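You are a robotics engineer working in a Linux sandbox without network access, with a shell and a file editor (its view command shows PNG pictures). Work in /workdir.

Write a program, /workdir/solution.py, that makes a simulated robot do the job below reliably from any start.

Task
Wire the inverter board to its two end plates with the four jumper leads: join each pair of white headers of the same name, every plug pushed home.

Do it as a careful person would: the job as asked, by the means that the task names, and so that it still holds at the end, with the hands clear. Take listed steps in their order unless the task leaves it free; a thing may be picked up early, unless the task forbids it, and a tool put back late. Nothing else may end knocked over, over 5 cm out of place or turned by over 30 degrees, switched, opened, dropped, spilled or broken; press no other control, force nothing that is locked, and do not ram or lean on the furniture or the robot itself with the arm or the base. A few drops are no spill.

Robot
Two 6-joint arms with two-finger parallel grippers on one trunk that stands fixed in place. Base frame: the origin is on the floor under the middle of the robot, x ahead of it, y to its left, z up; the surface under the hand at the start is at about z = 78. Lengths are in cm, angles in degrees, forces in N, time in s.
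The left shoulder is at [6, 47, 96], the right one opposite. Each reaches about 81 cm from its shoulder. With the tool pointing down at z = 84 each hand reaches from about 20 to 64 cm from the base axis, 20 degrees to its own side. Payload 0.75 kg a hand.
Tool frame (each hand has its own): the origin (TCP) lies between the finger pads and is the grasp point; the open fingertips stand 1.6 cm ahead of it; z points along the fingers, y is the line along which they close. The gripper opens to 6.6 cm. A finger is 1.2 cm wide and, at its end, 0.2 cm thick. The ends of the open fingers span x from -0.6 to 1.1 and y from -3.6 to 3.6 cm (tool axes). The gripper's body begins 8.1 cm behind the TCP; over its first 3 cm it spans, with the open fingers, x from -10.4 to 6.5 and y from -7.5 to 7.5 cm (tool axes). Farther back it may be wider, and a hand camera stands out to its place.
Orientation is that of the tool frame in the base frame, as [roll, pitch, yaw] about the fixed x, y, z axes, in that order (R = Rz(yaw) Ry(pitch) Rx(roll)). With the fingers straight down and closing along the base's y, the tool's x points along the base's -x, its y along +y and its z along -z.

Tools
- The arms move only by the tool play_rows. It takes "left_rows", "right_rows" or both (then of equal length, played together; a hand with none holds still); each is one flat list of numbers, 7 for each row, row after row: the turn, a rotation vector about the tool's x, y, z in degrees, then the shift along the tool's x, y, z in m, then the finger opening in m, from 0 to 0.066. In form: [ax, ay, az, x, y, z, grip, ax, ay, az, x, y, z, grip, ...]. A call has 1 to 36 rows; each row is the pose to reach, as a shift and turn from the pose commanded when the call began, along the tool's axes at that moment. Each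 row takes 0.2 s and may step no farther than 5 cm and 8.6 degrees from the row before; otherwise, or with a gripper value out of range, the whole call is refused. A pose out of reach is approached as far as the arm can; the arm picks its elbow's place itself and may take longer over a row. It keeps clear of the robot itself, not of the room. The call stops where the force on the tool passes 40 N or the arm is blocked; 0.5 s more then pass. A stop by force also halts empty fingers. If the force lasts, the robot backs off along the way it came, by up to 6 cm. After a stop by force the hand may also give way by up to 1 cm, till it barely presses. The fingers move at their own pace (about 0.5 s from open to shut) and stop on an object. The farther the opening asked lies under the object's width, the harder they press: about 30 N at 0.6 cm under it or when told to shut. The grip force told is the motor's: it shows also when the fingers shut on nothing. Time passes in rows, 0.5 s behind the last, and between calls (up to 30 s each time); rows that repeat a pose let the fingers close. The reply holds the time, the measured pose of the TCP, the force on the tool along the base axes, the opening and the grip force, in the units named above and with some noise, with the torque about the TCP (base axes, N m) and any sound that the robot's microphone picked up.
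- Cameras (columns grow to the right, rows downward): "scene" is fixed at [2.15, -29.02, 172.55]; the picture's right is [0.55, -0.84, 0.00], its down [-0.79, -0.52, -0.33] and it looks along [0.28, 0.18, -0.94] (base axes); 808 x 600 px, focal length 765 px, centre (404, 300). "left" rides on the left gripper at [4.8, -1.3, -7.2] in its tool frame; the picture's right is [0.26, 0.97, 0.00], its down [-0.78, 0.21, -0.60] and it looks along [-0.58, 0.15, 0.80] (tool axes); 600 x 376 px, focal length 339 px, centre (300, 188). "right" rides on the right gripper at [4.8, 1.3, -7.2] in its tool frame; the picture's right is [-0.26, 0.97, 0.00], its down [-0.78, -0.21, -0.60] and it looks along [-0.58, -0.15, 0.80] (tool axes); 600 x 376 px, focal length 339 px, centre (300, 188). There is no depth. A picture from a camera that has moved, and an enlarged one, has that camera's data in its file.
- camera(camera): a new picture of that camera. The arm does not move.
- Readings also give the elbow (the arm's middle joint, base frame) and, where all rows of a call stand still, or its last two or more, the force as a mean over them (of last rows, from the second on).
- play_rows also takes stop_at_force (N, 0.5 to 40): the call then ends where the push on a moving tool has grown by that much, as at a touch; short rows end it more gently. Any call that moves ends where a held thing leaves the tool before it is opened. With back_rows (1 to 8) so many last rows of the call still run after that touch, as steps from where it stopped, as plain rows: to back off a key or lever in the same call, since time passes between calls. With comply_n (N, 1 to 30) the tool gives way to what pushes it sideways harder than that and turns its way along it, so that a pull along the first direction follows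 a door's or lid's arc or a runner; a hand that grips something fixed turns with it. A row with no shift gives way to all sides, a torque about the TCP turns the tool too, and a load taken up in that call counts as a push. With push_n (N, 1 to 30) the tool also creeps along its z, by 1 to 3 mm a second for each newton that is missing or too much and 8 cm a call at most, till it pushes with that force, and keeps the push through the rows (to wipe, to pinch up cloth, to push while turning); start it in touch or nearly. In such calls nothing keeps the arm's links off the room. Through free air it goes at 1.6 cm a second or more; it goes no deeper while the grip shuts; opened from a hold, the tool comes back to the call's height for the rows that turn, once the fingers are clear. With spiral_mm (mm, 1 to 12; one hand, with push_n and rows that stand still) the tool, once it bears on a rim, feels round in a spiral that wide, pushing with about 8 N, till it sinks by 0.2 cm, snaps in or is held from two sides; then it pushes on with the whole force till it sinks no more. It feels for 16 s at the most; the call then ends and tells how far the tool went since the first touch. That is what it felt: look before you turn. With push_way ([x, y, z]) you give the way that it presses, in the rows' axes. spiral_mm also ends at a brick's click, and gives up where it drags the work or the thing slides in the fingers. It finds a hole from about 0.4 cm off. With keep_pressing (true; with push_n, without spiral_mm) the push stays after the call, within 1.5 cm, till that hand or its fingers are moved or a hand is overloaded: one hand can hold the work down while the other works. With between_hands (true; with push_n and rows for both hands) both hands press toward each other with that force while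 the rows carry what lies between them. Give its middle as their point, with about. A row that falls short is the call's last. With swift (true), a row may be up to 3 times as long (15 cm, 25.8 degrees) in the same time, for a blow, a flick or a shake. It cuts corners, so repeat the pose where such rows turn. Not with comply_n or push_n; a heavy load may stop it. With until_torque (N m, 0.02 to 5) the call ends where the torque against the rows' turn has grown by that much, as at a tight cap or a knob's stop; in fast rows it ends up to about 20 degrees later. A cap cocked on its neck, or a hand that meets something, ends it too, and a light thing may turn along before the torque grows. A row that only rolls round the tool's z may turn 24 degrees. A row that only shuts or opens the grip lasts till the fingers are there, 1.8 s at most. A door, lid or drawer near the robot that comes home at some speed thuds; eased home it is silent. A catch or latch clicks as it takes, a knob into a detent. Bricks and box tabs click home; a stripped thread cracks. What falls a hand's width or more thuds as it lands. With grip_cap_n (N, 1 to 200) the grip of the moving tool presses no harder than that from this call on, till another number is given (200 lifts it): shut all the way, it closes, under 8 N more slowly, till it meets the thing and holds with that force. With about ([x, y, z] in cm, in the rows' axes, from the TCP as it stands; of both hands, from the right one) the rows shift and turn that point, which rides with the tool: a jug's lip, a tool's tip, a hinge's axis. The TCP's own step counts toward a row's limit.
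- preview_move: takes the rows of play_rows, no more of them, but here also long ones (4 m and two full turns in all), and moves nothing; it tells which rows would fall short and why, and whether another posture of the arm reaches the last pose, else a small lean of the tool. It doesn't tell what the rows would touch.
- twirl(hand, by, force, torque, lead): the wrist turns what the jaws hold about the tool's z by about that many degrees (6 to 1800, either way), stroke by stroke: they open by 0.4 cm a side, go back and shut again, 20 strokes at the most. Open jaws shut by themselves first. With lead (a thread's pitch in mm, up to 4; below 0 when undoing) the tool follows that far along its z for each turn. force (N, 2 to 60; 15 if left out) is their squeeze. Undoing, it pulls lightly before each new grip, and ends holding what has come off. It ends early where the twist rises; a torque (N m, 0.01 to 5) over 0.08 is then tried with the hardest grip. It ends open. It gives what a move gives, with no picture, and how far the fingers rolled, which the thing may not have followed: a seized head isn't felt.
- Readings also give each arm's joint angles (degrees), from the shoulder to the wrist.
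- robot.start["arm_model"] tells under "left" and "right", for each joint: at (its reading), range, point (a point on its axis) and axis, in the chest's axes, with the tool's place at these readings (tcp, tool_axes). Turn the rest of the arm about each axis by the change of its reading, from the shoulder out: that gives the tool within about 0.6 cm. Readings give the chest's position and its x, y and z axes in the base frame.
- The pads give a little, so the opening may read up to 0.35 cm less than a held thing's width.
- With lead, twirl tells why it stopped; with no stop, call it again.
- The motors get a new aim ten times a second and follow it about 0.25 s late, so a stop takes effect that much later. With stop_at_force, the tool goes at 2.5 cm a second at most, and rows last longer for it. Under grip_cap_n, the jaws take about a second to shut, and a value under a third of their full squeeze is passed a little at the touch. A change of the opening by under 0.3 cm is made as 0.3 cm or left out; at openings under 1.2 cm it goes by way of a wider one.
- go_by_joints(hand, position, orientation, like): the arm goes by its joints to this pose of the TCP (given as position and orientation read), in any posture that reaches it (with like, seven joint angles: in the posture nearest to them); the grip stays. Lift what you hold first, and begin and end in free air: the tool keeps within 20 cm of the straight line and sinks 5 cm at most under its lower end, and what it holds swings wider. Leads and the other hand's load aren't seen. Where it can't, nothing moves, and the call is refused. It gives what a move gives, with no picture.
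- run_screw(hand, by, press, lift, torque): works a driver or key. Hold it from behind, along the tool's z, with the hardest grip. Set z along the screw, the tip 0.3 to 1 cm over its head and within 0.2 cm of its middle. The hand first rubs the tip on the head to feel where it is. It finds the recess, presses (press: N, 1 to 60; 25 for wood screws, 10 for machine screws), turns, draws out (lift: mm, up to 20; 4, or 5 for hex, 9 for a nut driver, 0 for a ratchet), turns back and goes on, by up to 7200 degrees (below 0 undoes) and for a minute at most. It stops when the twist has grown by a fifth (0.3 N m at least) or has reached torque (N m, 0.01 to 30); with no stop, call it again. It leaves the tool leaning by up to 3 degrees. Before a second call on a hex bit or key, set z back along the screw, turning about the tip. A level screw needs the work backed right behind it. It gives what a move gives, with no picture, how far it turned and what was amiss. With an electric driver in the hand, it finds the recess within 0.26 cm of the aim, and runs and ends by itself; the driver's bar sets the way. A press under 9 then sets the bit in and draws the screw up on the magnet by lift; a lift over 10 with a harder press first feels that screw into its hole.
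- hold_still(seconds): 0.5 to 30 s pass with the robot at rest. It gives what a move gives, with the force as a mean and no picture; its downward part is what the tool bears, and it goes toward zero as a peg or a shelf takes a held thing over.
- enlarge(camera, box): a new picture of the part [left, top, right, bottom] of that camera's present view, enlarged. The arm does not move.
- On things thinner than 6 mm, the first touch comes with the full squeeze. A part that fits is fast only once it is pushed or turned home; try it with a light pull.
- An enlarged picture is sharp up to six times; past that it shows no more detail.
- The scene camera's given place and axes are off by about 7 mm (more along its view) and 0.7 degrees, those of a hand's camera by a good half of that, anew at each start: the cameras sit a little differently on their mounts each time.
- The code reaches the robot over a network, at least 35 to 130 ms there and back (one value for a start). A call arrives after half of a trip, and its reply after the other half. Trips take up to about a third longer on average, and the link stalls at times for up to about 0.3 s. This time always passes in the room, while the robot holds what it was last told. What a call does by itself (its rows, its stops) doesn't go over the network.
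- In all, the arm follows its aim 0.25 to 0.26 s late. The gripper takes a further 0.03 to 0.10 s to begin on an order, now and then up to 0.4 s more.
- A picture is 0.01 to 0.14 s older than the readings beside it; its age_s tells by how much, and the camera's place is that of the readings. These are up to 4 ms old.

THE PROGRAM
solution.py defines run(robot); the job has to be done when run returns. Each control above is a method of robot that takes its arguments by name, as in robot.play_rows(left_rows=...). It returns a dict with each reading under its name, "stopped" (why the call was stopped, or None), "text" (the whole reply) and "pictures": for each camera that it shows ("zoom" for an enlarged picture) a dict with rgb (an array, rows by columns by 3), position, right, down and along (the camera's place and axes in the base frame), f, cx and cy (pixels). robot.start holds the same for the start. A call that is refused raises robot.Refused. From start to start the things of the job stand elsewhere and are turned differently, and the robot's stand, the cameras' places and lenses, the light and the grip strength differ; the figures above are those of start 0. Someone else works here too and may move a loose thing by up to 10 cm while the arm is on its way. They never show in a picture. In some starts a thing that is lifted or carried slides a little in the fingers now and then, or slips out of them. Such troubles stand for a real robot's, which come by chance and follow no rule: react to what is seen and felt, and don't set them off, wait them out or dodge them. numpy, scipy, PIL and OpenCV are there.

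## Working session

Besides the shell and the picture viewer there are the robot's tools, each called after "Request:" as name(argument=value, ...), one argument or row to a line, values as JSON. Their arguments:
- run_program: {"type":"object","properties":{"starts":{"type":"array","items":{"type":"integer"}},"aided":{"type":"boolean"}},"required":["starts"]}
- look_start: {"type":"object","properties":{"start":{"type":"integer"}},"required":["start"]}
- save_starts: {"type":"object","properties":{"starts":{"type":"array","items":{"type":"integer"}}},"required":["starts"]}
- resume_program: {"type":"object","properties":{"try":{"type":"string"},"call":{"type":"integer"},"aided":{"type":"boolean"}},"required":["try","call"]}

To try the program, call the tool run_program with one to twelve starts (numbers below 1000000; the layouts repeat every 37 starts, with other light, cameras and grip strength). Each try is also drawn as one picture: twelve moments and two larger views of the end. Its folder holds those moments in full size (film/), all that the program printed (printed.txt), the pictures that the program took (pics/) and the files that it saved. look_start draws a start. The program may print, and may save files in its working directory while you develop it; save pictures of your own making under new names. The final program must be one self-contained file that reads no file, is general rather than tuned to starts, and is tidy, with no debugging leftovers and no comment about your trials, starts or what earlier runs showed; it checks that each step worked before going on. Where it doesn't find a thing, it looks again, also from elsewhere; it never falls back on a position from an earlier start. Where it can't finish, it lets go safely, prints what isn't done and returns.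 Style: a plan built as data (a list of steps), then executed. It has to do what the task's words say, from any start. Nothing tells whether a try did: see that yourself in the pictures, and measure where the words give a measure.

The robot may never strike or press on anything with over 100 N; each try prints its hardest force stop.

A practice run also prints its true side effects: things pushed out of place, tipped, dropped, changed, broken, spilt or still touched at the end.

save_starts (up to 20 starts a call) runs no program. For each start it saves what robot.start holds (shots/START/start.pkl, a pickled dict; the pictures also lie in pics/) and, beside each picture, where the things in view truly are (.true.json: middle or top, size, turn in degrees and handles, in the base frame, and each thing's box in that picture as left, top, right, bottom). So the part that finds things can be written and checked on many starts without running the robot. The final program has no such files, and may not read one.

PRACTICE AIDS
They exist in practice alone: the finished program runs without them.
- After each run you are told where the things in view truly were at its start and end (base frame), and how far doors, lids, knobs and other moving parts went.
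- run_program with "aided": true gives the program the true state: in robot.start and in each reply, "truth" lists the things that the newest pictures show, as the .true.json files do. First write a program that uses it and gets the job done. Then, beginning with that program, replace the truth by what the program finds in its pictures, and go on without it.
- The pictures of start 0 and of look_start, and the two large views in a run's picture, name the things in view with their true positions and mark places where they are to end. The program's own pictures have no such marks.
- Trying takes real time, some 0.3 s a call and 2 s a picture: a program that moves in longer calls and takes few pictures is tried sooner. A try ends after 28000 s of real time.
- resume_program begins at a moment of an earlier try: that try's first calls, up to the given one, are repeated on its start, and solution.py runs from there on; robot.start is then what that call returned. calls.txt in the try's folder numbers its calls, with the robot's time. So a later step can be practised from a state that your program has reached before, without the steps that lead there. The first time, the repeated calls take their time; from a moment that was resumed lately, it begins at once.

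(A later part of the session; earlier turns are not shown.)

```bash
cd /workdir && cat src/70_station.py
```

```text
# ---------------------------------------------------------------- one hand's work

def grasp(lean, depth):
    """The tool's pose in a plug's frame: on the body's sides, leaning from the key side toward the wire."""
    axes = axes_from(X + Z, [-np.cos(np.radians(lean)), 0, np.sin(np.radians(lean))])
    tips = [-depth, 0, -0.22 - 0.5 * np.cos(np.radians(lean))]
    return frame(axes, tips - axes @ [0.25, 0, 1.6])


def eased(plug, degrees):
    """A plug's pose turned about its body so that the line of the grip is nearer to level by so much."""
    y = plug[:3, 1] * np.sign(plug[2, 1] + 1e-9)
    body = place(plug, -0.5 * Z)
    return shift(body) @ turn(np.cross(Z, y), min(degrees, np.degrees(np.arcsin(y[2])))) @ shift(-body) @ plug


class Station:
    """One hand and the four headers on its side. Poses are as this hand reads them."""

    def __init__(self, hand, plugged):
        self.hand, self.plugged = hand, plugged
        self.slots = [slot for slot, y in enumerate(SLOTS) if y * hand.sign > 0]
        self.jig = None
        self.held = None        # the held plug's pose in the tool frame
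        self.target = None      # the pose of the header that it is to go into
        self.pairs = []

    # ---- getting about

    def header(self, slot):
        return self.jig @ shift(SLOTS[slot] * Y)

    def travel(self, T, grip=None):
        """Go to pose T by a way that keeps clear of the jig and of the wires that stand on it."""
        hand = self.hand
        ends = [place(pose, hand.TIP) for pose in (hand.pose, T)]
        front = np.inf if self.jig is None else self.jig[0, 3] - 7
        drawn = [np.array([min(p[0], front) if p[2] < BENCH + 15 else p[0], p[1], p[2]]) for p in ends]
        high = [np.array([p[0], p[1], max(p[2], BENCH + 15)]) for p in drawn]
        hand.go(T, [drawn[0], *high, drawn[1]], grip)

    def overlook(self, x, y):
        return frame(pointing(-self.hand.sign * Y, -5), [x, y, BENCH + 26])

    def stand_by(self):
        """Go high up and to the side, from where the camera sees along the jig's front."""
        if self.jig is None:
            self.travel(self.overlook(41, 30 * self.hand.sign), OPEN)
        else:
            self.travel(self.overlook(*place(self.jig, [-11.5, 36 * self.hand.sign, 0])[:2]), OPEN)

    def obstacles(self, arches):
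        boxes = [[(-0.7, y - 0.7, -9), (0.6, y + 0.7, 4.0 if slot in self.plugged else 0.0)] for slot, y in enumerate(SLOTS)]
        for first, second in arches:
            low, high = sorted(SLOTS[[first, second]])
            boxes.append([(-0.5, low, -9), (2.0, high, 8.5)])
        return np.vstack([FIXTURES, boxes])

    # ---- the jig

    def search_jig(self, view):
        fits = [fit_jig(view, guess, self.slots, 0.8, self.plugged) for guess in jig_guesses(view, self.slots)]
        best = max(fits, key=lambda f: (len(f.slots), f.score), default=None)
        if best:
            DBG('jig', view, jig_shape(0, self.plugged), best, best.pose)
        return best.pose if best and len(best.slots) >= 7 and best.score > 0.72 else None

    def find_jig(self):
        hand = self.hand
        everywhere = np.array(list(itertools.product(range(30, 64, 2), range(-44, 44, 2), [BENCH])))
        for x, y in ((41, 30), (48, 26), (33, 26), (41, 42), (44, 16)):
            self.travel(self.overlook(x, y * hand.sign), OPEN)
            found = self.search_jig(hand.scan(everywhere, 2))
            if found is not None:
                self.jig = levelled(found)
                return
        raise Trouble('the jig was not found')

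    def face_headers(self, veer=0, slant=43):
        """A near view of this side's headers and labels, and the jig's pose in it."""
        hand = self.hand
        middle = place(self.jig, SLOTS[self.slots].mean() * Y)
        self.travel(hand.vantage(middle, place(turn(Z, veer), X), slant, 21), OPEN)
        view = hand.scan(place(self.jig, np.outer(np.linspace(1, 21, 11) * hand.sign, Y) - X), 2)
        found = fit_jig(view, self.jig, self.slots, 3.0, self.plugged)
        DBG('face', view, jig_shape(0, self.plugged), found, found.pose)
        if len(set(found.slots) & set(self.slots)) < 3:
            return view, None
        return view, found.pose

    def read_labels(self):
        """Pair each header of the end plate with the board's header of the same name."""
        outer, inner, *board = sorted(self.slots, key=lambda slot: -abs(SLOTS[slot]))
        choices = [[(outer, board[0]), (inner, board[1])], [(outer, board[1]), (inner, board[0])]]
        votes = np.zeros(2)
        for veer, slant in ((0, 43), (-20, 35), (20, 50), (0, 25)):
            view, jig = self.face_headers(veer * self.hand.sign, slant)
            if jig is None:
                continue
            self.jig = levelled(jig @ shift(SLOTS[self.slots].mean() * Y)) @ shift(-SLOTS[self.slots].mean() * Y)
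            votes += [sum(label_likeness(view, jig, *pair) for pair in choice) for choice in choices]
            DBG('votes', votes)
            if np.ptp(votes) > 0.8:
                self.pairs = choices[votes.argmax()]
                return
        raise Trouble('the labels could not be read')

    # ---- taking a plug

    def plan_grasp(self, plug, slot, arches):
        """The best way to take a plug so that it can go into a header: cost, lean and easing."""
        hand, boxes, to_jig = self.hand, self.obstacles(arches), inverse(self.jig)
        lying = abs(plug[2, 2]) < 0.35
        options = []
        for lean in (40, 33, 26) if lying else (46, 54, 62, 70):
            home = self.header(slot) @ SEATED @ grasp(lean, 0)
            for easing in (0,) if lying else (0, 8, 16, 24):
                T = eased(plug, easing) @ grasp(lean, 0)
                spare = min(hand.reach(T), hand.reach(T @ shift(-4.5 * Z)), hand.reach(home))
                room = min(hand.room(to_jig @ T, boxes), hand.room(to_jig @ home, FIXTURES))
                cost = abs(lean - 42) / 25 + (easing / 16) ** 2 + max(0, 1.6 - room) ** 2 * 2 + max(0, 8 - spare) / 3
                options.append((cost if spare > 2 else np.inf, lean, easing, room, spare))
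        return min(options)

    def see_plug(self, plug, reach, neighbours=()):
        """Find a plug again near where it was; other plugs near it help to tell it from them."""
        hand = self.hand
        view = hand.look(plug[:3, 3], 4.0 if reach < 1 else 1.8)
        ray = unit(plug[:3, 3] - view.eye)
        if reach < 1:
            starts = [plug]
        else:
            group = WIRED_PLUG + [part for n, T in enumerate(neighbours) for part in moved(WIRED_PLUG, inverse(plug) @ T, n)]
            starts = [nudge(plug, np.r_[ray * depth, ray * np.radians(roll)]) for depth in (-1, 0, 1) for roll in (-8, 0, 8)]
            starts, reach = seek(view, group, starts, reach, 2), 0.4
        fits = [fit([view], WIRED_PLUG, T, (1, 8), (0.15, 0.1, 0.06, 0.03, 0.02)) for T in seek(view, WIRED_PLUG, starts, reach, 2)]
        best = max(fits, key=lambda f: f.merit)
        DBG('plug', view, WIRED_PLUG, best, inverse(plug) @ best.pose)
        if best.score < 0.55 or best.support('stripe') < 0.5:
            raise Trouble('the plug is not where it was seen')
        return best.pose

    def see_held(self):
        """Measure how the plug sits in the fingers."""
        hand = self.hand
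        if not 0.6 < hand.width < 1.45:
            self.held = None
            raise Trouble('the plug is not in the fingers')
        view = hand.look(place(hand.pose @ self.held, -0.1 * Z), 4.5)
        plug = view.tool @ self.held
        for pitches in ((0,), (-45, -30, -15, 15, 30, 45)):
            starts = [plug @ shift(-0.6 * Z) @ turn(Y, pitch) @ shift(0.6 * Z) for pitch in pitches]
            fits = [fit([view], PLUG, T, (0.3, (5, 10, 5)), (0.12, 0.08, 0.05, 0.03, 0.02), axes=plug[:3, :3])
                    for T in seek(view, PLUG, starts, 0.5, 3)]
            best = max(fits, key=lambda f: f.merit)
            DBG('held', view, PLUG, best, inverse(plug) @ best.pose)
            if best.score > 0.6 and best.support('stripe') > 0.6:
                self.held = inverse(view.tool) @ best.pose
                return
        raise Trouble('the plug in the fingers cannot be made out')

    def take(self, plug, slot, arches, opening=2.2, neighbours=()):
        """Grip a plug that lies or stands on the bench."""
        hand = self.hand
        cost, lean, easing, *rest = self.plan_grasp(plug, slot, arches)
        DBG('grasp', cost, lean, easing, rest)
        if cost == np.inf:
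            raise Trouble('the plug is out of reach')
        depth = 0.02 if abs(plug[2, 2]) < 0.35 else 0.15

        def tool(back):
            return eased(plug, easing) @ grasp(lean, depth) @ inverse(hand.fingers) @ shift(-back * Z)

        self.travel(tool(4.5), 3.0)
        if np.allclose(hand.fingers, np.eye(4)):
            hand.find_fingers()
        plug = self.see_plug(plug, 2.5, neighbours)
        for _ in range(3):
            hand.go(tool(2.0), grip=opening, pace=1.0)
            plug = self.see_plug(plug, 0.7)
            hand.land(tool(0), tool(1.2), 0.13)
            plug = self.see_plug(plug, 0.5)
            DBG('landed', show(inverse(plug) @ shift(hand.pose[:3, 3] - tool(0)[:3, 3]) @ plug)[:3])
            if gap(hand.pose, tool(0))[0] < 0.25:
                break
        self.held = inverse(hand.pose) @ eased(plug, easing)
        hand.set_grip(0.0)
        DBG('grip', hand.width, hand.reply[hand.side + '_grasp_force'])
        self.see_held()

    # ---- plugging in

    def over(self, header, height, ahead=0.0, lean=0.0):
        """The tool pose that holds the plug so far over its seat."""
        return header @ shift([ahead, 0, height]) @ turn(X, lean * self.hand.sign) @ SEATED @ inverse(self.held)

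    def see_header(self, header, slot, reach):
        """The header's pose, from a near view with the plug in the fingers."""
        hand, shape = self.hand, jig_shape(SLOTS[slot], self.plugged - {slot})
        views = [hand.look()] + ([hand.look(place(header, -0.5 * Z), 3.5)] if reach < 1 else [])
        for view, corners in itertools.product(views, (PLUG_BODY, PLUG_NOSE)):
            view.hide(place(view.tool @ self.held, corners))
        ray = unit(header[:3, 3] - views[0].eye)
        spread = (0,) if reach < 1 else (-2, -1, 0, 1, 2)
        starts = [nudge(header, np.r_[ray * 0.6 * i, ray * np.radians(2 * j)]) for i in spread for j in spread]
        best = max((fit(views[:1], shape, T, (1, 4), (0.2, 0.15, 0.1, 0.06, 0.03))
                    for T in seek(views[0], shape, starts, reach, 3)), key=lambda f: f.score)
        if reach < 1:
            best = fit(views, shape, best.pose, (0.5, 1), (0.05, 0.03, 0.02))
        DBG('header', views[-1], shape, best, inverse(header) @ best.pose)
        if best.score < 0.5:
            raise Trouble('the header is not where it was seen')
        return best.pose

    def see_mating(self):
        """Measure the held plug and the header in one picture; gives the nose's tip in the header's frame."""
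        hand = self.hand
        view = hand.look(place(self.target, 0.4 * Z), 3.2)
        plug = view.tool @ self.held
        shape = [PLUG[0], PLUG[2], Part('nose', PLUG_NOSE, behind=['body'], keep=lambda p: place(
            inverse(self.target) @ plug, p)[:, 2] > 0.45)]
        held = fit([view], shape, seek(view, shape, [plug], 0.4)[0], (0.15, (3, 6, 3)), (0.1, 0.06, 0.04, 0.02),
                   axes=plug[:3, :3])
        if held.support('stripe') < 0.5:
            raise Trouble('the plug in the fingers cannot be made out')
        DBG('mating', view, shape, held, inverse(plug) @ held.pose)
        self.held = inverse(view.tool) @ held.pose
        for corners in PLUG_BODY, PLUG_NOSE:
            view.hide(place(held.pose, corners))
        shape = [Part('header', HEADER)]
        header = fit([view], shape, seek(view, shape, [self.target], 0.3)[0], ((0.2, 0.2, 0.02), 0.2),
                     (0.08, 0.05, 0.03, 0.02), prior=self.target, axes=view.pose[:3, :3])
        if header.score > 0.5:
            self.target = header.pose
        DBG('tip', place(inverse(self.target) @ held.pose, NOSE_TIP), show(inverse(self.target) @ held.pose @ inverse(SEATED))[3:], header.score, hand.force)
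        return place(inverse(self.target) @ held.pose, NOSE_TIP) * [1, hand.sign, 1]

    def cocked(self, tip, share=1.0):
        """The tool pose that has the nose's tip there, tilted so that its far outer corner is the lowest."""
        sign = self.hand.sign
        tilt = turn(Y, 9 * share) @ turn(X, -6 * share * sign) @ frame(SEATED[:3, :3])
        return self.target @ shift(np.multiply(tip, [1, sign, 1])) @ tilt @ shift(-NOSE_TIP) @ inverse(self.held)

    def push(self, tip, share, force, rows=4):
        """Bring the nose's tip toward a place, pushing with this force; tells whether a snap was heard."""
        force = self.target[:3, :3] @ np.multiply(force, [1, self.hand.sign, 1])
        return 'snap' in self.hand.bear(self.cocked(tip, share), force, place(self.held, NOSE_TIP), rows)['text']

    def enter(self):
        """Dip a corner of the nose into the mouth, slide it into the mouth's corner and right the plug."""
        hand = self.hand
        start = np.array([-0.15, -0.16, 0.3])
        hand.go(self.cocked(start + 0.6 * Z), pace=0.8)
        self.see_mating()
        hand.go(self.cocked(start), pace=0.2)
        tip = self.see_mating()
        if np.abs(tip - start)[:2].max() > 0.3:
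            return False
        self.push(start - 0.35 * Z, 1, [0, 0, -1.5])
        for force in 1.5, 2.5, 3.5:
            self.push([0.08, 0.08, -0.3], 1, [force, force, -1.5])
            tip = self.see_mating()
            if tip[:2].max() > 0.16:
                return False
            if tip[2] < -0.1 and tip[:2].min() > -0.08:
                self.push([0.04, 0.04, -0.45], 0, [0.7, 0.7, -2.5], 6)
                tip = self.see_mating()
                return tip[2] < -0.17 and np.abs(tip[:2]).max() < 0.15
        return False

    def plug_in(self, slot):
        """Put the held plug, which is near the header, into it."""
        hand = self.hand
        self.target = self.see_header(self.header(slot), slot, 2.0)
        hand.go(self.over(self.target, 2.0), pace=1.0)
        self.target = self.see_header(self.target, slot, 0.6)
        for attempt in range(8):
            if self.enter():
                break
            hand.relax()
            hand.go(shift(0.9 * Z) @ hand.pose, pace=0.4)
        else:
            raise Trouble('the plug does not enter the header')
        for force in 4, 9, 14, 19, 24, 28:
            snapped = self.push([0, 0, -0.9], 0, [0, 0, -force], 3)
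            tip = self.see_mating()
            DBG('pushed', force, snapped)
            if snapped:
                break
        hand.relax()
        hand.set_grip(2.0)
        self.held = None
        hand.go(hand.pose @ shift(-2.5 * Z), pace=1.0)
        self.plugged.add(slot)
        self.jig = levelled(self.target) @ shift(-SLOTS[slot] * Y)
        hand.go(hand.pose @ shift(-2.5 * Z), pace=1.5)
        if not snapped:
            raise Trouble('the plug is not home')

    # ---- the two ends of a lead

    def see_leads(self):
        """The loose leads, in the jig's frame."""
        self.stand_by()
        area = place(self.jig, list(itertools.product(range(-16, 3, 2), range(-38, 39, 2), [-RIM])))
        view = self.hand.scan(area, 3)
        found = fit_jig(view, self.jig, self.slots, 3.0, self.plugged)
        DBG('jig', view, jig_shape(0, self.plugged), found, found.pose)
        jig = found.pose if len(found.slots) >= 7 else self.search_jig(view)
        if jig is None:
            raise Trouble('the jig was not found')
        return find_leads(view, jig)

    def choose_plug(self, leads, slot, count, arches):
        """The best plug to begin with, of the count leads that lie farthest to this side."""
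        sign, options = self.hand.sign, []
        for lead in sorted(leads, key=lambda lead: -sign * lead.wire[:, 1].mean())[:count]:
            others = np.vstack([other.course for other in leads if other is not lead] + [[[99, 99]]])
            apart = np.linalg.norm(lead.course[:, None] - others, axis=2).min(1)
            for plug in lead.plugs:
                free = np.linalg.norm(others - place(plug, -0.6 * Z)[:2], axis=1).min()
                crossing = np.linalg.norm(lead.course[apart < 0.35] - plug[:2, 3], axis=1).min(initial=30)
                cost = (self.plan_grasp(self.jig @ plug, slot, arches)[0] + 10 * bool(lead.under) + 4 * max(0, 1.7 - free)
                        + 8 / (crossing + 3) + 0.5 * (plug[1, 2] * sign < 0) - 0.03 * plug[0, 3] + 30 * (plug[2, 0] < 0.7))
                options.append((cost, plug, free, lead))
        DBG('options', [(round(o[0], 2), o[1][:2, 3]) for o in options])
        if not options:
            raise Trouble('no loose lead was found')
        return min(options, key=lambda option: option[0])

    def first_end(self, slot, count, arches):
        """Take a loose lead, stand its far plug in front of the jig and put its near plug into the header."""
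        hand = self.hand
        leads = self.see_leads()
        cost, plug, free, lead = self.choose_plug(leads, slot, count, arches)
        neighbours = [self.jig @ T for other in leads for T in other.plugs if 0.5 < gap(T, plug)[0] < 8]
        self.take(self.jig @ plug, slot, arches, float(np.clip(2 * free - 1.0, 1.6, 2.2)), neighbours)
        header = self.header(slot)
        lean = next((lean for lean in (25, 18, 12) if hand.reach(self.over(header, 13, -7, lean)) > 3), 6)
        hand.go(shift(2 * Z) @ hand.pose, pace=1.0)
        tip = place(hand.pose, hand.TIP)
        out = np.array([min(tip[0], header[0, 3] - 9), tip[1], tip[2] + 1])
        hand.go(self.over(header, 13, -7, lean), [out, out + 13 * Z], pace=2.0)
        self.robot_pause(1.0)
        hand.go(self.over(header, 6, -7, lean * 0.6), pace=1.0)
        DBG('truth')
        hand.go(self.over(header, 3.5, -2), pace=1.0)
        self.see_held()
        self.plug_in(slot)

    def robot_pause(self, seconds):
        self.hand.read(self.hand.robot.hold_still(seconds=seconds))

    def find_free_end(self, first):
        """The pose of the plug at the other end of the wire that rises from a header."""
        hand, sign = self.hand, self.hand.sign
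        root = self.header(first)[:3, 3]
        expected = place(self.jig, [-5, SLOTS[first] - 13 * sign, 1 - RIM])
        for veer, slant, distance in ((25, 57, 18), (15, 42, 22), (45, 50, 24), (0, 60, 22), (60, 35, 28)):
            vantage = hand.vantage(expected, place(turn(Z, -veer * sign), X), slant, distance)
            if hand.reach(vantage) < 3:
                continue
            self.travel(vantage, OPEN)
            ground = Ground(hand.look(), self.jig, (-16, -1), (SLOTS[first] - 20, SLOTS[first] + 20), 1.1)
            for spot in sorted(ground.white_spots(), key=lambda spot: np.linalg.norm(spot - expected))[:4]:
                view = hand.look(spot, 3.0)
                poses = [resting(axes, view, spot, self.jig[2, 3] - RIM) for axes in hanging_attitudes((spot - root) * [1, 1, 0])]
                found = find_plug(view, poses, 1.0)
                DBG('ends', view, [found])
                if (found.score > 0.7 and found.support('stripe') > 0.6 and found.pose[2, 2] < -0.3
                        and place(inverse(self.jig), found.pose[:3, 3])[0] < -1.3):
                    return found.pose
        raise Trouble("the lead's free plug was not found")

    def second_end(self, slot, first, arches):
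        """Put the free plug of the lead that is in header first into this header."""
        hand = self.hand
        DBG('truth')
        self.take(self.find_free_end(first), slot, arches, 2.4)
        tip = place(hand.pose, hand.TIP)
        hand.go(self.over(self.header(slot), 3.5, -2), [tip + 3 * Z], pace=1.0)
        self.see_held()
        self.plug_in(slot)
```

```bash
cd /workdir && cat src/90_dev.py lib.py t4.py mont.py; ls runs | tail -8
```

```text
# ================= dev only
import pickle, time, traceback
np.set_printoptions(precision=2, suppress=True, linewidth=200)
LOG = []
def note(tag, **kw): LOG.append((tag, kw))
STATIONS = []
def snapshot():
    import copy
    return copy.deepcopy([({k: v for k, v in s.__dict__.items() if k not in ('hand',)},
                           {k: v for k, v in s.hand.__dict__.items() if k not in ('robot', 'chain', 'reply')}) for s in STATIONS])
def restore(robot, run, call):
    """stations as they stood just before call+1 of that run"""
    log = pickle.load(open(f'/workdir/runs/{run}/log.pkl', 'rb'))
    state = next(r[1] for t, r in log if t == 'state' and r[0] == call)
    now = robot.start; robot.start = log[0][1]; LOG[0] = log[0]; robot.n = call
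    plugged = state[0][0]['plugged']
    for side, (a, b) in zip(('left', 'right'), state):
        s = Station(Hand(robot, side), plugged); s.__dict__.update(a); s.hand.__dict__.update(b); s.hand.reply = now; STATIONS.append(s)
    return STATIONS
class Spy:
    def __init__(s, robot):
        s._r = robot; s.start = robot.start; s.Refused = robot.Refused; s.n = 0; s.tag = ''
        LOG.append(('start', dict(robot.start)))
    def __getattr__(s, name):
        f = getattr(s._r, name)
        def call(**kw):
            LOG.append(('state', (s.n, snapshot())))
            r = f(**kw); s.n += 1
            d = {k: v for k, v in r.items() if k != 'truth'}
            d['call'] = s.n; d['name'] = name; d['args'] = {k: v for k, v in kw.items()}
            if 'truth' in r: d['truth'] = [t for t in r['truth'] if 'jumper' in t['name']]
            if 'pictures' in d: d['pictures'] = {c: {**p, 'rgb': cv2.imencode('.jpg', np.asarray(p['rgb'], np.uint8)[:, :, ::-1], [cv2.IMWRITE_JPEG_QUALITY, 96])[1]} for c, p in d['pictures'].items()}
            LOG.append((s.tag or name, d))
            return r
        return call
import builtins
TRACE = []
def print(*a, **k):
    import io; b = io.StringIO(); builtins.print(*a, file=b, **k); TRACE.append(b.getvalue())
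    if ROBOT[0] is None or LOUD[0] or not b.getvalue().startswith('['): builtins.print(*a, **k)
LOUD = [False]
def dev(body):
    def run(robot):
        spy = Spy(robot); ROBOT[0] = spy
        try:
            body(spy)
        except Exception:
            print('at call', spy.n, ''.join(l for l in traceback.format_exc().splitlines(True) if '^^' not in l and '~~' not in l)[-500:])
        finally:
            open('trace.txt', 'w').write(''.join(TRACE))
            pickle.dump(LOG, open('log.pkl', 'wb'))
    return run
def tool(d, u, a):
    a = np.radians(a); z = -np.cos(a) * u + np.sin(a) * d; x = np.sin(a) * u + np.cos(a) * d
    return np.c_[x, np.cross(z, x), z]
def draw(view, items, name=None):
    im = view.rgb[:, :, ::-1].clip(0,255).astype(np.uint8).copy()
    im[view.hidden > 0] = im[view.hidden > 0] * 0.7 + np.array([60, 0, 0])
    for shape, T in items:
        o = Outline(view, shape, T); d = o.measure(2.5)
        for u, e in zip(o.pixels, d):
            cv2.circle(im, (int((u[0] - 0.5) * 8), int((u[1] - 0.5) * 8)), 6, (255, 0, 255) if abs(e) < 1.2 else (0, 255, 255), -1, cv2.LINE_AA, 3)
    if name:
        draw.n = getattr(draw, 'n', 0) + 1
        cv2.imwrite(f'dbg_{draw.n:03d}_{name}.png', im)
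    return im
def show(T): return np.r_[T[:3, 3], np.degrees(rotvec(T))]
def showstep(s): return np.r_[s[:3], np.degrees(s[3:6])]

def extra(r): return [l[:90] for l in r['text'].split('\n') if not l.startswith(('left','right','chest','clock'))]
def drawleads(v,J,leads,fits,k=16):
    g=Ground(v,J,(-20,4),(-38,38),0.3); im=lookup(v.rgb,g.pixels)[::-1,::-1,::-1].clip(0,255).astype(np.uint8).copy(); im[~g.seen[::-1,::-1]]//=3
    P=lambda p:(int((38-p[1])*k),int((4-p[0])*k))
    for n,l in enumerate(leads):
        col=[(255,255,0),(255,0,255),(0,255,255),(255,128,0),(0,255,0)][n%5]
        for p in l.wire[::3]: cv2.circle(im,P(p),1,col,-1)
        for T in l.plugs: cv2.arrowedLine(im,P(place(T,-Z)),P(place(T,Z*1.6)),col if T[2,0]>0.7 else (0,0,255),1,tipLength=0.2)
        cv2.putText(im,f'{n}:{l.merit:.2f} u{[leads.index(o) for o in l.under]}',P(l.wire[10+15*(n%4)]+[0.5,0]),0,0.5,col,1)
    for f in fits: cv2.putText(im,f'{f.score:.2f}',P(place(inverse(J),f.pose[:3,3])+[-1.6,1,0]),0,0.4,(255,255,255),1)
    return im
ROBOT=[None]
def DBG(tag,*a):
    r=ROBOT[0]
    if r is None: return
    n=r.n; pre=f'[{n}] {tag}'
    def save(im): cv2.imwrite(f'dbg_{n:03d}_{tag}.jpg',im,[cv2.IMWRITE_JPEG_QUALITY,88])
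    if tag=='truth':
        if 'truth' in r.start:
            t=r.camera(camera='scene')['truth']
            print(pre,[(x['centre'],x['yaw'],x['tilt']) for x in t if x['name']=='white jumper plug' and 4<x['tilt']<80])
    elif tag=='leads':
        save(drawleads(*a)); print(pre,len(a[3]),[(np.round(l.wire[38]),len(l.plugs),round(float(l.merit),2),len(l.under)) for l in a[2]])
    elif tag=='ends':
        save(draw(a[0],[(WIRED_PLUG,f.pose) for f in a[1]])); print(pre,[(f.pose[:3,3],f.pose[:3,2],f.pose[:3,0],round(float(f.score),2)) for f in a[1]])
    elif a and isinstance(a[0],View):
        view,shape,f,T=a[:4]; save(draw(view,[(shape,f.pose)]))
        if tag=='mating' and np.abs(show(T)/[.05,.05,.05,2,2,2]).max()<1 and f.score>0.8: return
        print(pre,f'{f.score:.2f}',show(T),*[np.round(x,2) for x in a[4:]])
    else: print(pre,*[np.round(x,2) if isinstance(x,(float,list)) and not (isinstance(x,list) and (not x or not np.isscalar(x[0]) or isinstance(x[0],str))) else x for x in a])
import glob,pickle,sys
exec(''.join(open(f).read() for f in sorted(glob.glob('/workdir/src/[1-8]*.py'))+['/workdir/src/90_dev.py']))
from mont import montage
def load(run): return pickle.load(open(f'/workdir/runs/{run}/log.pkl','rb'))
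def tagged(log,tag): return [r for t,r in log if t==tag]
def rectify(view,x0,x1,y0,y1,z=78.15,k=30):
    ys=np.arange(y1,y0,-1/k); xs=np.arange(x1,x0,-1/k)
    P=np.stack(np.broadcast_arrays(xs[:,None],ys[None,:],z),-1)
    return lookup(view.rgb,view.pixels(P))[:,:,::-1].clip(0,255).astype(np.uint8)
def decoded(r):
    r=dict(r)
    if 'pictures' in r:
        r['pictures']={c:{**p,'rgb':(cv2.imdecode(p['rgb'],1)[:,:,::-1].copy() if np.ndim(p['rgb'])<3 else p['rgb'])} for c,p in r['pictures'].items()}
    return r
class End(Exception): pass
class Replay:
    """plays a log back; after call n the next reply is that of call n+1"""
    class Refused(Exception): pass
    def __init__(s,run,n=0):
        s.log=load(run); s.start=s.log[0][1]; s.calls=[r for t,r in s.log[1:] if isinstance(r,dict) and 'call' in r]; s.n=n; s.tag=''
    def __getattr__(s,name):
        def call(**kw):
            if s.n>=len(s.calls): raise End()
            r=s.calls[s.n]; s.n+=1
            if r['name']!=name: raise End(f'call {s.n}: {r["name"]} != {name}')
            return decoded(r)
        return call
    def hand(s,side,n):
        """a Hand as it stood after call n"""
        h=Hand(s,side); r=[c for c in s.calls[:n] if side+'_position' in c]
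        if r: h.read(r[-1]); h.aim=h.q.copy()
        s.n=n
        return h
def scatter(panels,name,cols=3,size=(420,300)):
    """panels: list of (title, [(x,y,colour,line)])"""
    ims=[]
    for title,series in panels:
        W,H=size; im=np.full((H,W,3),255,np.uint8)
        xs=np.concatenate([np.ravel(s[0]) for s in series]); ys=np.concatenate([np.ravel(s[1]) for s in series])
        x0,x1,y0,y1=np.nanmin(xs),np.nanmax(xs)+1e-9,np.nanmin(ys),np.nanmax(ys)+1e-9
        P=lambda x,y:(int(45+(x-x0)/(x1-x0)*(W-55)),int(H-22-(y-y0)/(y1-y0)*(H-45)))
        if x0<0<x1: cv2.line(im,P(0,y0),P(0,y1),(200,200,200))
        if y0<0<y1: cv2.line(im,P(x0,0),P(x1,0),(200,200,200))
        for k,s in enumerate(series):
            col=[(200,0,0),(0,0,220),(0,150,0),(0,0,0),(200,0,200),(0,160,220)][k%6]
            pts=[P(x,y) for x,y in zip(s[0],s[1]) if np.isfinite(x+y)]
            for p in pts: cv2.circle(im,p,2,col,-1)
            if len(s)>2: cv2.polylines(im,[np.array(pts)],False,col)
        for t,p in ((title,(50,14)),(f'{x0:.2f}',(40,H-5)),(f'{x1:.2f}',(W-50,H-5)),(f'{y0:.2f}',(0,H-24)),(f'{y1:.2f}',(0,28))): cv2.putText(im,t,p,0,0.42,(0,0,0),1)
        ims.append(im)
    while len(ims)%cols: ims.append(ims[0]*0+255)
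    cv2.imwrite(name,np.vstack([np.hstack(ims[i:i+cols]) for i in range(0,len(ims),cols)]))
def stations(run,n):
    R=Replay(run,n); state=next(r[1] for t,r in R.log if t=='state' and r[0]==n); out=[]
    R.n=0; R.calls={c['call']:c for c in R.calls}; R.calls=[R.calls.get(i+1) for i in range(max(R.calls))]; R.n=n
    for side,(a,b) in zip(('left','right'),state):
        s=Station(Hand(R,side),set()); s.__dict__.update(a); s.hand.__dict__.update(b); out.append(s)
    return R,out
def crop(im,u,size=120,k=2.5): return cv2.resize(cv2.getRectSubPix(im,(size,size),tuple(map(float,u))),None,fx=k,fy=k)
def sheet(ims,name,cols=4):
    ims=list(ims)
    while len(ims)%cols: ims.append(ims[0]*0)
    cv2.imwrite(name,np.vstack([np.hstack(ims[i:i+cols]) for i in range(0,len(ims),cols)]))
from lib import *
run,side,a,b=sys.argv[1],sys.argv[2],int(sys.argv[3]),int(sys.argv[4])
log=load(run); st={r[0]:r[1] for t,r in log if t=='state'}
class Rb: pass
rb=Rb(); rb.start=log[0][1]; ch=Chain(rb.start,side)
for t,r in log[1:]:
    if isinstance(r,dict) and r.get('name')=='play_rows' and a<=r['call']<=b and side+'_rows' in r['args'] and r['call'] in st:
        h=st[r['call']][side=='right'][1]
        print(r['call'],h['pose'][:3,3],'miss',showstep(offset(ch.pose(h['aim']),h['pose'])),'q',np.round(np.degrees(h['q'])),'F',h['force'],r['stopped'] or '',*extra(r))
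import sys, cv2, numpy as np
def montage(files, out, cols=3, scale=1.0, labels=None):
    ims=[]
    for i,f in enumerate(files):
        im=cv2.imread(f) if isinstance(f,str) else f
        if scale!=1: im=cv2.resize(im,None,fx=scale,fy=scale,interpolation=cv2.INTER_AREA if scale<1 else cv2.INTER_CUBIC)
        im=im.copy()
        lab=labels[i] if labels else (f[-28:] if isinstance(f,str) else str(i))
        cv2.putText(im,lab,(3,14),cv2.FONT_HERSHEY_SIMPLEX,0.45,(0,0,0),3); cv2.putText(im,lab,(3,14),cv2.FONT_HERSHEY_SIMPLEX,0.45,(0,255,255),1)
        ims.append(im)
    h=max(i.shape[0] for i in ims); w=max(i.shape[1] for i in ims)
    rows=(len(ims)+cols-1)//cols
    M=np.zeros((rows*h,cols*w,3),np.uint8)
    for i,im in enumerate(ims):
        M[(i//cols)*h:(i//cols)*h+im.shape[0],(i%cols)*w:(i%cols)*w+im.shape[1]]=im
    cv2.imwrite(out,M)
if __name__=='__main__':
    montage(sys.argv[4:],sys.argv[1],int(sys.argv[2]),float(sys.argv[3]))
023_start0
024_start0
025_start0
026_start0
027_start0
028_start0
029_start0
029_start1
```

View /workdir/start0/pics/000_scene.png

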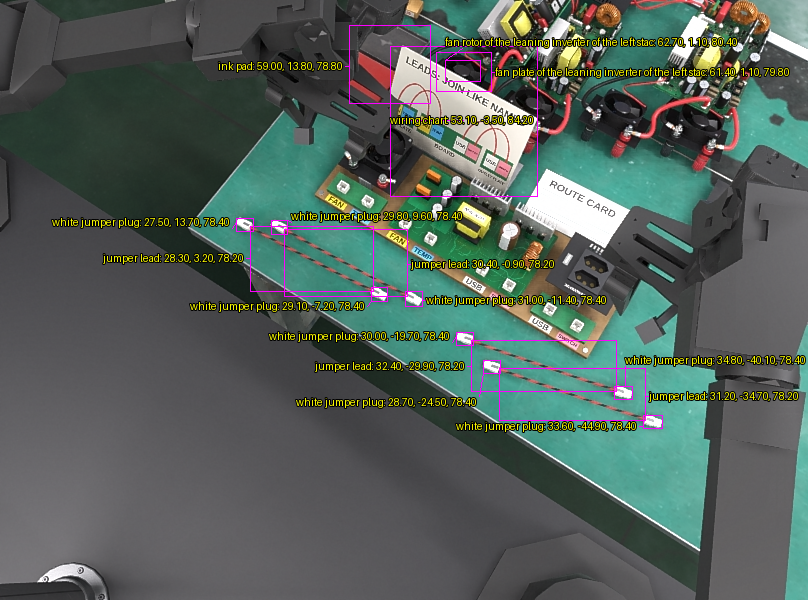

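```bash
cd /workdir && cat runs/029_start0/trace.txt | cut -c1-170 | head -230
```

```text
[8] jig 0.97 [ 40.02 -13.92  81.21  -0.82   0.75   1.98]
[14] jig 0.94 [ 39.81 -14.08  81.2   -0.8    0.88   1.73]
[18] face 0.98 [ 39.53 -12.76  80.52  -1.25   2.08   2.1 ]
[18] votes [ 0.83 -0.67]
[(0, 2), (1, 3)]
[25] jig 0.87 [ 39.61 -13.51  80.51  -0.72   0.6    2.14]
[25] leads 6 [(array([-11.,  16.]), 2, 0.72, 0), (array([-8., 12.]), 2, 0.69, 0)]
[25] options [(np.float64(1.28), array([-9.76,  5.98])), (np.float64(0.66), array([-11.35,  26.73])), (np.float64(1.06), array([-7.89,  1.87])), (np.float64(0.87), array(
[25] grasp 0.08 40 0 [ 1.75 16.54]
[27] fingers 0.94 [-0.41 -0.01  0.36 -0.02 -0.02  0.25]
[28] plug 0.94 [-0.67  0.02 -0.09  0.08  0.22 -0.14]
[30] plug 0.94 [ 0.05  0.06  0.02  0.43  0.   -0.08]
[36] plug 0.94 [-0.    0.04  0.01  0.11  0.22 -0.08]
[36] landed [-0.01 -0.24  0.02]
[37] grip 0.95 30.0
[38] held 0.92 [ 0.03 -0.24  0.1  -0.07  0.45 -0.15]
[44] held 0.85 [ 0.03 -0.    0.02 -0.03  3.3   0.31]
[45] header 0.92 [ 0.5   0.26  0.13 -1.52  0.39  0.26]
[48] header 0.96 [ 0.1  -0.01  0.09 -0.28  0.55 -0.2 ]
[50] tip [0.03 0.08 0.71] [-5.76  8.8   0.62] 0.96 [  4.6 -10.5  -6.8]
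[52] tip [-0.25 -0.21  0.08] [-6.09  9.05  0.1 ] 0.95 [-2.6  7.9  2.8]
[55] mating 0.89 [ 0.06  0.   -0.03 -0.16  2.86 -0.55]
[55] tip [-0.    0.   -0.18] [-5.8  11.64  0.5 ] 0.95 [-4.2  0.3  3.8]
[57] tip [ 0.03  0.   -0.33] [-0.45  0.37  0.12] 0.93 [-6.3 10.9  9. ]
[59] tip [ 0.03  0.   -0.41] [ 0.8   0.62 -0.17] 0.83 [-6.2 10.9 14.3]
[59] pushed 4 False
[61] tip [ 0.03  0.01 -0.88] [-0.36  0.27 -0.1 ] 0.86 [ 0.6 -2.3 12.5]
[61] pushed 9 True
[69] ends [(array([36.67, -8.44, 78.66]), array([-0.64, -0.5 , -0.58]), array([ 0.3 ,  0.53, -0.79]), 0.75)]
[70] ends [(array([36.72, -7.98, 79.16]), array([-0.01, -0.61, -0.79]), array([ 0.97,  0.19, -0.16]), 0.4)]
[71] ends [(array([37.5 , -9.82, 78.46]), array([ 0.25, -0.92, -0.3 ]), array([-0.48, -0.39,  0.79]), 0.22)]
[72] ends [(array([38.93, -8.54, 80.14]), array([ 0.43, -0.87, -0.25]), array([-0.32, -0.41,  0.85]), 0.26)]
[75] ends [(array([35.97, -8.25, 78.77]), array([-0.35, -0.58, -0.73]), array([-0.94,  0.15,  0.32]), 0.83)]
[75] grasp 0.16 46 0 [ 1.58 15.77]
[77] plug 0.83 [-0.45 -0.03 -0.37  0.42  0.46 -0.38]
[79] plug 0.93 [-0.03 -0.04  0.02  0.06  0.34 -0.25]
[85] plug 0.94 [ 0.04 -0.05  0.04  0.61 -0.41  2.46]
[85] landed [ 0.05 -0.19 -0.09]
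[86] grip 0.95 30.0
[87] held 0.92 [ 0.04 -0.12 -0.16  0.24  0.19 -1.65]
[89] held 0.86 [-0.01 -0.    0.    0.25 -0.09 -0.13]
[90] header 0.97 [-0.48 -0.29  0.06 -1.49  1.15 -0.29]
[93] header 0.97 [ 0.03 -0.03  0.05 -0.08  0.26 -0.08]
[95] tip [-0.16  0.01  0.28] [-4.61  9.66  1.27] 0.95 [  9.4 -20.3  -4.3]
[97] tip [-0.06  0.   -0.06] [-5.43  9.13  0.71] 0.95 [  8.  -19.7  -4.7]
[100] tip [-0.01 -0.   -0.22] [-5.98  8.98  0.34] 0.94 [  1.7 -14.1   3.1]
[102] tip [ 0.01  0.   -0.27] [-0.34 -0.09  0.06] 0.95 [-4.   4.4  8.3]
[104] tip [ 0.03  0.01 -0.49] [ 0.91 -0.47  0.29] 0.88 [-7.8 15.1 14. ]
[104] pushed 4 False
[106] tip [ 0.02  0.   -0.49] [ 0.52 -0.16  0.43] 0.9 [ 1.9 -8.6 10.8]
[106] pushed 9 False
[108] tip [ 0.01  0.   -0.51] [-0.27 -0.19  0.21] 0.9 [ 0.5 -5.2 18.5]
[108] pushed 14 False
[110] mating 0.85 [ 0.01 -0.   -0.07  0.19  0.22  0.11]
[110] tip [ 0.   -0.   -0.88] [-0.11  0.21 -0.  ] 0.86 [-0.3 -2.6 26.1]
[110] pushed 19 True
[122] jig 0.87 [ 39.57 -13.48  80.47  -0.64   0.46   2.01]
[122] leads 4 [(array([-9., 12.]), 2, 0.7, 0)]
[122] options [(np.float64(5.85), array([-7.89,  1.86])), (np.float64(3.29), array([-9.07, 22.62]))]
[122] grasp 2.77 33 0 [ 0.5  12.82]
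[124] plug 0.93 [-0.59 -0.31 -0.37  0.22  0.86 -0.07]
[126] plug 0.95 [-0.03  0.05  0.04  0.38  0.16  0.04]
[132] plug 0.96 [-0.06  0.07  0.04  0.49  3.06  0.26]
[132] landed [0.07 0.03 0.05]
[133] grip 0.95 30.0
[134] held 0.91 [ 0.05  0.06  0.07  0.12 -0.4  -0.09]
[140] held 0.87 [ 0.03  0.   -0.01 -0.36 -0.44  0.1 ]
[141] header 0.87 [ 0.2   0.18  0.22 -1.7   0.97 -0.18]
[144] header 0.93 [ 0.06 -0.04  0.05 -0.08  0.53  0.15]
[146] tip [-0.06  0.03  0.56] [-5.4   8.13  0.46] 0.95 [  3.2 -12.9  -7. ]
[148] tip [-0.11 -0.19  0.51] [-5.95  8.78  0.58] 0.96 [-4.6 10.9  4.3]
[151] tip [ 0.05 -0.19  0.  ] [-6.16  9.45  0.05] 0.95 [ -1.1 -10.4   2.8]
[153] mating 0.96 [ 0.03  0.01 -0.01 -0.67  3.36 -0.22]
[153] tip [0.04 0.03 0.  ] [-5.51 11.93  0.42] 0.95 [-3.7  0.3  8.2]
[155] mating 0.94 [ 0.1  -0.01 -0.02  0.62  5.59 -0.02]
[155] tip [0.09 0.04 0.04] [-7.14 14.04  0.54] 0.95 [-3.7 -5.1  8.8]
[160] tip [-0.07 -0.16  0.79] [-5.74  8.87  0.87] 0.96 [-0.9  6.8  4.2]
[162] tip [-0.1  -0.14  0.29] [-6.22 10.16  0.55] 0.96 [-0.7 -0.5  4.1]
[165] mating 0.96 [ 0.09 -0.   -0.01 -0.12  2.71 -0.09]
[165] tip [-0.01  0.   -0.26] [-5.96 11.42  0.14] 0.84 [-1.6 -7.1  2.3]
[167] tip [ 0.06  0.01 -0.31] [ 0.6  -0.08  0.06] 0.76 [-6.8 12.7 11.8]
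[169] mating 0.85 [ 0.06  0.01 -0.02 -1.04  2.68  0.54]
[169] tip [ 0.05  0.01 -0.6 ] [ 1.57  2.21 -0.38] 0.76 [-5.8 11.7 14.6]
[169] pushed 4 False
[171] tip [ 0.11  0.02 -0.97] [ 0.28 -0.43 -0.01] 0.66 [-4.2  8.8 16. ]
[171] pushed 9 True
[179] ends [(array([ 35.37, -12.26,  78.86]), array([-0.45, -0.58, -0.68]), array([-0.89,  0.28,  0.35]), 0.77)]
[179] grasp 2.22 46 16 [1.9  4.82]
[181] plug 0.93 [ 0.13 -0.05  0.04  0.17 -1.18 -1.39]
[183] plug 0.90 [-0.02  0.03 -0.02 -0.37  0.43 -0.06]
[189] plug 0.80 [ 0.04 -0.26  0.31  4.52 -1.13  6.51]
[189] landed [-0.18 -0.15 -0.31]
[191] plug 0.82 [ 0.   -0.05  0.01  1.57 -0.83  4.59]
[195] plug 0.91 [-0.14 -0.12  0.01  1.03  0.11 -3.36]
[195] landed [0.17 0.16 0.03]
[196] grip 0.95 30.0
[197] held 0.91 [ 0.06  0.06  0.11  1.91 -1.15  6.3 ]
[199] held 0.75 [ 0.03 -0.   -0.01 -0.02  0.11 -0.47]
[200] header 0.97 [-0.46 -0.45  0.09 -1.58  1.49 -0.75]
[203] header 0.62 [ 0.06 -0.05 -0.16  0.28  0.03  0.29]
[205] tip [-0.06 -0.   -0.  ] [-4.73  9.02  1.34] 0.95 [ 10.5 -28.   -4.1]
[207] tip [-0.06 -0.01 -0.04] [-4.74  8.97  1.15] 0.94 [ 0.7 -4.5 -2.3]
[210] tip [-0.02 -0.   -0.2 ] [-4.77  9.12  0.67] 0.95 [  3.5 -20.3   2.8]
[212] tip [ 0.03  0.   -0.27] [1.65 0.95 0.42] 0.95 [-10.1  22.3   9.4]
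[214] mating 0.86 [ 0.04  0.01 -0.02 -0.99  2.22 -0.37]
[214] tip [ 0.02  0.   -0.39] [1.72 1.8  0.43] 0.92 [  2.6 -14.5   7.1]
[214] pushed 4 False
[216] tip [ 0.04  0.   -0.47] [-0.05 -0.17  0.05] 0.95 [ 0.3  0.8 11. ]
[216] pushed 9 False
[218] tip [ 0.03  0.01 -0.89] [-0.2  -0.11  0.33] 0.91 [-4.3 15.5 20. ]
[218] pushed 14 True
[230] jig 0.84 [ 38.05 -12.94  81.53   0.51  -0.28   2.27]
[234] face 0.98 [ 37.39 -11.88  81.32   0.32   0.07   2.4 ]
[234] votes [0. 0.]
[238] face 0.94 [ 37.67 -12.28  81.5    0.32  -0.39   2.21]
[238] votes [ 1.68 -0.03]
[(7, 5), (6, 4)]
[246] jig 0.98 [ 37.43 -12.86  81.56  -0.07  -1.     2.26]
[246] leads 4 [(array([ -8., -22.]), 2, 0.81, 0), (array([ -6., -17.]), 2, 0.8, 0)]
[246] options [(np.float64(0.48), array([ -5.27, -31.94])), (np.float64(1.12), array([-10.09, -11.75])), (np.float64(1.09), array([-8.79, -6.99])), (np.float64(0.44), arr
[246] grasp 0.08 40 0 [ 1.69 15.69]
[248] fingers 0.94 [ 0.43  0.41 -0.73 -0.1  -0.21  0.13]
[249] plug 0.92 [ 0.48  0.42 -0.18 -0.16 -1.5  -0.73]
[251] plug 0.94 [ 0.02  0.02  0.09 -0.02  0.03  0.04]
[255] plug 0.93 [ 0.01  0.03  0.01 -0.02  0.17 -0.05]
[255] landed [ 0.01 -0.11  0.04]
[256] grip 0.95 30.6
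[257] held 0.92 [ 0.01 -0.12 -0.    0.24 -0.04  0.63]
[263] held 0.89 [-0.   -0.   -0.    0.23 -0.17 -0.26]
[264] header 0.80 [-1.14 -0.22  0.14 -0.73  0.    0.5 ]
[267] header 0.97 [ 0.09 -0.04 -0.04 -0.32  0.53 -0.61]
[269] tip [-0.15  0.01  0.63] [ 5.64  8.68 -0.39] 0.96 [-1.7  0.  -8.1]
[271] tip [-0.21 -0.02  0.08] [ 5.84  9.95 -0.58] 0.94 [-4.7 -3.8  2.6]
[274] mating 0.92 [ 0.08  0.   -0.02 -0.27  4.06  0.5 ]
[274] tip [-0.06  0.01 -0.2 ] [ 6.24 13.02 -0.65] 0.94 [-5.6  1.8  8.2]
[276] mating 0.93 [ 0.14  0.01 -0.05 -0.81  9.18 -0.31]
[276] tip [-0.09  0.   -0.26] [0.86 9.47 0.23] 0.91 [6.1 5.7 2.6]
[278] mating 0.92 [ 0.05 -0.02 -0.05  1.56  5.28  0.27]
[278] tip [ 0.03 -0.01 -0.45] [-1.92  4.79 -0.01] 0.87 [-0.5  2.6 15. ]
[278] pushed 4 False
[280] mating 0.96 [ 0.08  0.    0.02 -0.14  2.38  0.47]
[280] tip [-0.1  -0.01 -0.69] [-1.58  4.49 -0.41] 0.87 [-0.9 -0.1 11.8]
[280] pushed 9 False
[282] tip [-0.08 -0.02 -0.86] [-1.93  3.46 -0.03] 0.88 [-0.8  1.3 12.2]
[282] pushed 14 True
[290] ends [(array([ 33.8 , -16.72,  79.12]), array([ 0.05,  0.56, -0.83]), array([ 1.  , -0.04,  0.03]), 0.58)]
[291] ends [(array([ 38.05, -19.04,  77.37]), array([ 0.21,  0.96, -0.17]), array([ 0.88, -0.11,  0.46]), 0.5)]
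[292] ends [(array([ 34.14, -16.77,  79.21]), array([ 0.25,  0.55, -0.8 ]), array([ 0.97, -0.14,  0.2 ]), 0.59)]
[293] ends [(array([ 35.55, -20.19,  79.51]), array([ 0.29,  0.93, -0.25]), array([ 0.32, -0.34, -0.89]), 0.38)]
[296] ends [(array([ 36.7 , -19.2 ,  78.85]), array([ 0.35,  0.9 , -0.28]), array([ 0.82, -0.43, -0.37]), 0.44)]
[297] ends [(array([ 36.65, -19.17,  78.9 ]), array([ 0.33,  0.9 , -0.27]), array([ 0.83, -0.42, -0.37]), 0.5)]
[298] ends [(array([ 36.67, -19.2 ,  78.89]), array([ 0.34,  0.91, -0.25]), array([ 0.82, -0.41, -0.4 ]), 0.42)]
[299] ends [(array([ 36.56, -19.23,  78.99]), array([ 0.36,  0.89, -0.28]), array([ 0.81, -0.45, -0.38]), 0.49)]
[302] ends [(array([ 34.34, -17.08,  79.8 ]), array([-0.15,  0.59, -0.8 ]), array([-0.99, -0.07,  0.13]), 0.68)]
[305] ends [(array([ 33.5 , -16.46,  79.16]), array([-0.42,  0.5 , -0.76]), array([-0.91, -0.2 ,  0.37]), 0.81)]
[305] grasp 0.16 46 0 [ 2.23 38.33]
[307] plug 0.90 [-0.69 -0.61 -1.72 -0.38  0.63 -0.66]
[309] plug 0.77 [ 0.02 -0.17  0.11  0.36  0.1  -0.11]
[315] plug 0.86 [ 0.2  -0.03  0.27 -2.16  0.63 -0.42]
[315] landed [-0.25  0.17 -0.29]
[317] plug 0.82 [-0.17  0.06 -0.12  0.07 -1.07 -0.71]
[323] plug 0.85 [ 0.16  0.07  0.32 -2.66  0.35 -0.48]
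[323] landed [-0.18  0.22 -0.32]
[325] plug 0.78 [-0.14  0.05 -0.16  0.11 -1.19 -0.53]
[331] plug 0.83 [ 0.16 -0.01  0.27 -1.12  0.7   0.5 ]
[331] landed [-0.14  0.1  -0.49]
[332] grip 0.95 29.9
[333] held 0.80 [ 0.03  0.07 -0.12  0.2  -0.44 -0.33]
[335] held 0.86 [ 0.01  0.    0.01 -0.16  0.34 -0.02]
[336] header 0.85 [ 0.35  0.52  0.38 -0.62  0.56  0.26]
[339] header 0.95 [ 0.08 -0.09  0.03  0.02  0.14  0.11]
[341] tip [0.13 0.31 0.69] [ 3.89 10.7  -1.16] 0.96 [ 6.2  7.6 -5.7]
[343] tip [0.38 0.45 0.69] [ 4.8  11.38 -1.5 ] 0.94 [ 6.5  8.6 -2.9]
[348] tip [0.51 0.25 1.05] [ 4.8  11.5  -1.49] 0.95 [ 7.9  9.9 -4.4]
[350] tip [0.59 0.26 0.68] [ 4.52 10.09 -1.76] 0.95 [3.5 4.2 1.2]
[355] tip [0.51 0.36 0.98] [ 4.55 12.61 -1.58] 0.95 [ 8.6  8.4 -4.4]
[357] mating 0.93 [-0.   -0.    0.02  0.37 -2.99 -0.01]
[357] tip [0.56 0.4  0.54] [ 4.5   8.43 -1.68] 0.96 [ 6.9  7.1 -2.8]
[362] tip [0.49 0.36 0.98] [ 4.76 11.31 -1.86] 0.95 [ 7.8  9.  -4.2]
[364] tip [0.54 0.37 0.59] [ 4.82 11.45 -1.68] 0.93 [ 8.1  8.4 -3.4]
[369] tip [0.5  0.26 1.2 ] [ 4.87 11.58 -1.77] 0.94 [ 7.5  8.5 -5.1]
[371] tip [0.42 0.4  0.73] [ 4.6  11.53 -1.35] 0.93 [5.5 5.5 0.1]
[376] tip [0.56 0.29 0.94] [ 4.73 11.59 -1.85] 0.94 [ 8.7  8.9 -4.5]
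[378] tip [0.39 0.4  0.51] [ 4.9  11.29 -1.79] 0.95 [ 7.9  7.9 -3.4]
[383] mating 0.92 [-0.02 -0.01  0.1   0.7  -0.03  0.04]
[383] tip [0.41 0.42 1.07] [ 3.93 11.52 -1.58] 0.94 [ 8.1  8.9 -4.5]
[385] tip [0.45 0.45 0.73] [ 4.67 11.5  -1.49] 0.95 [ 6.   7.6 -2.7]
[390] tip [0.55 0.38 1.15] [ 4.8  11.53 -1.62] 0.95 [ 8.1  9.4 -4. ]
[392] tip [0.45 0.44 0.81] [ 4.84 11.25 -1.53] 0.95 [4.7 4.4 1.1]
at call 395 Traceback (most recent call last):
  File "solution.py", line 1307, in run
    body(spy)
  File "solution.py", line 1372, in run
    s.second_end(b,a,arches); arches.append((a,b))
  File "solution.py", line 1259, in second_end
    self.plug_in(slot)
  File "solution.py", line 1159, in plug_in
    raise Trouble('the plug does not enter the header')
<run_path>.Trouble: the plug does not enter the header
```

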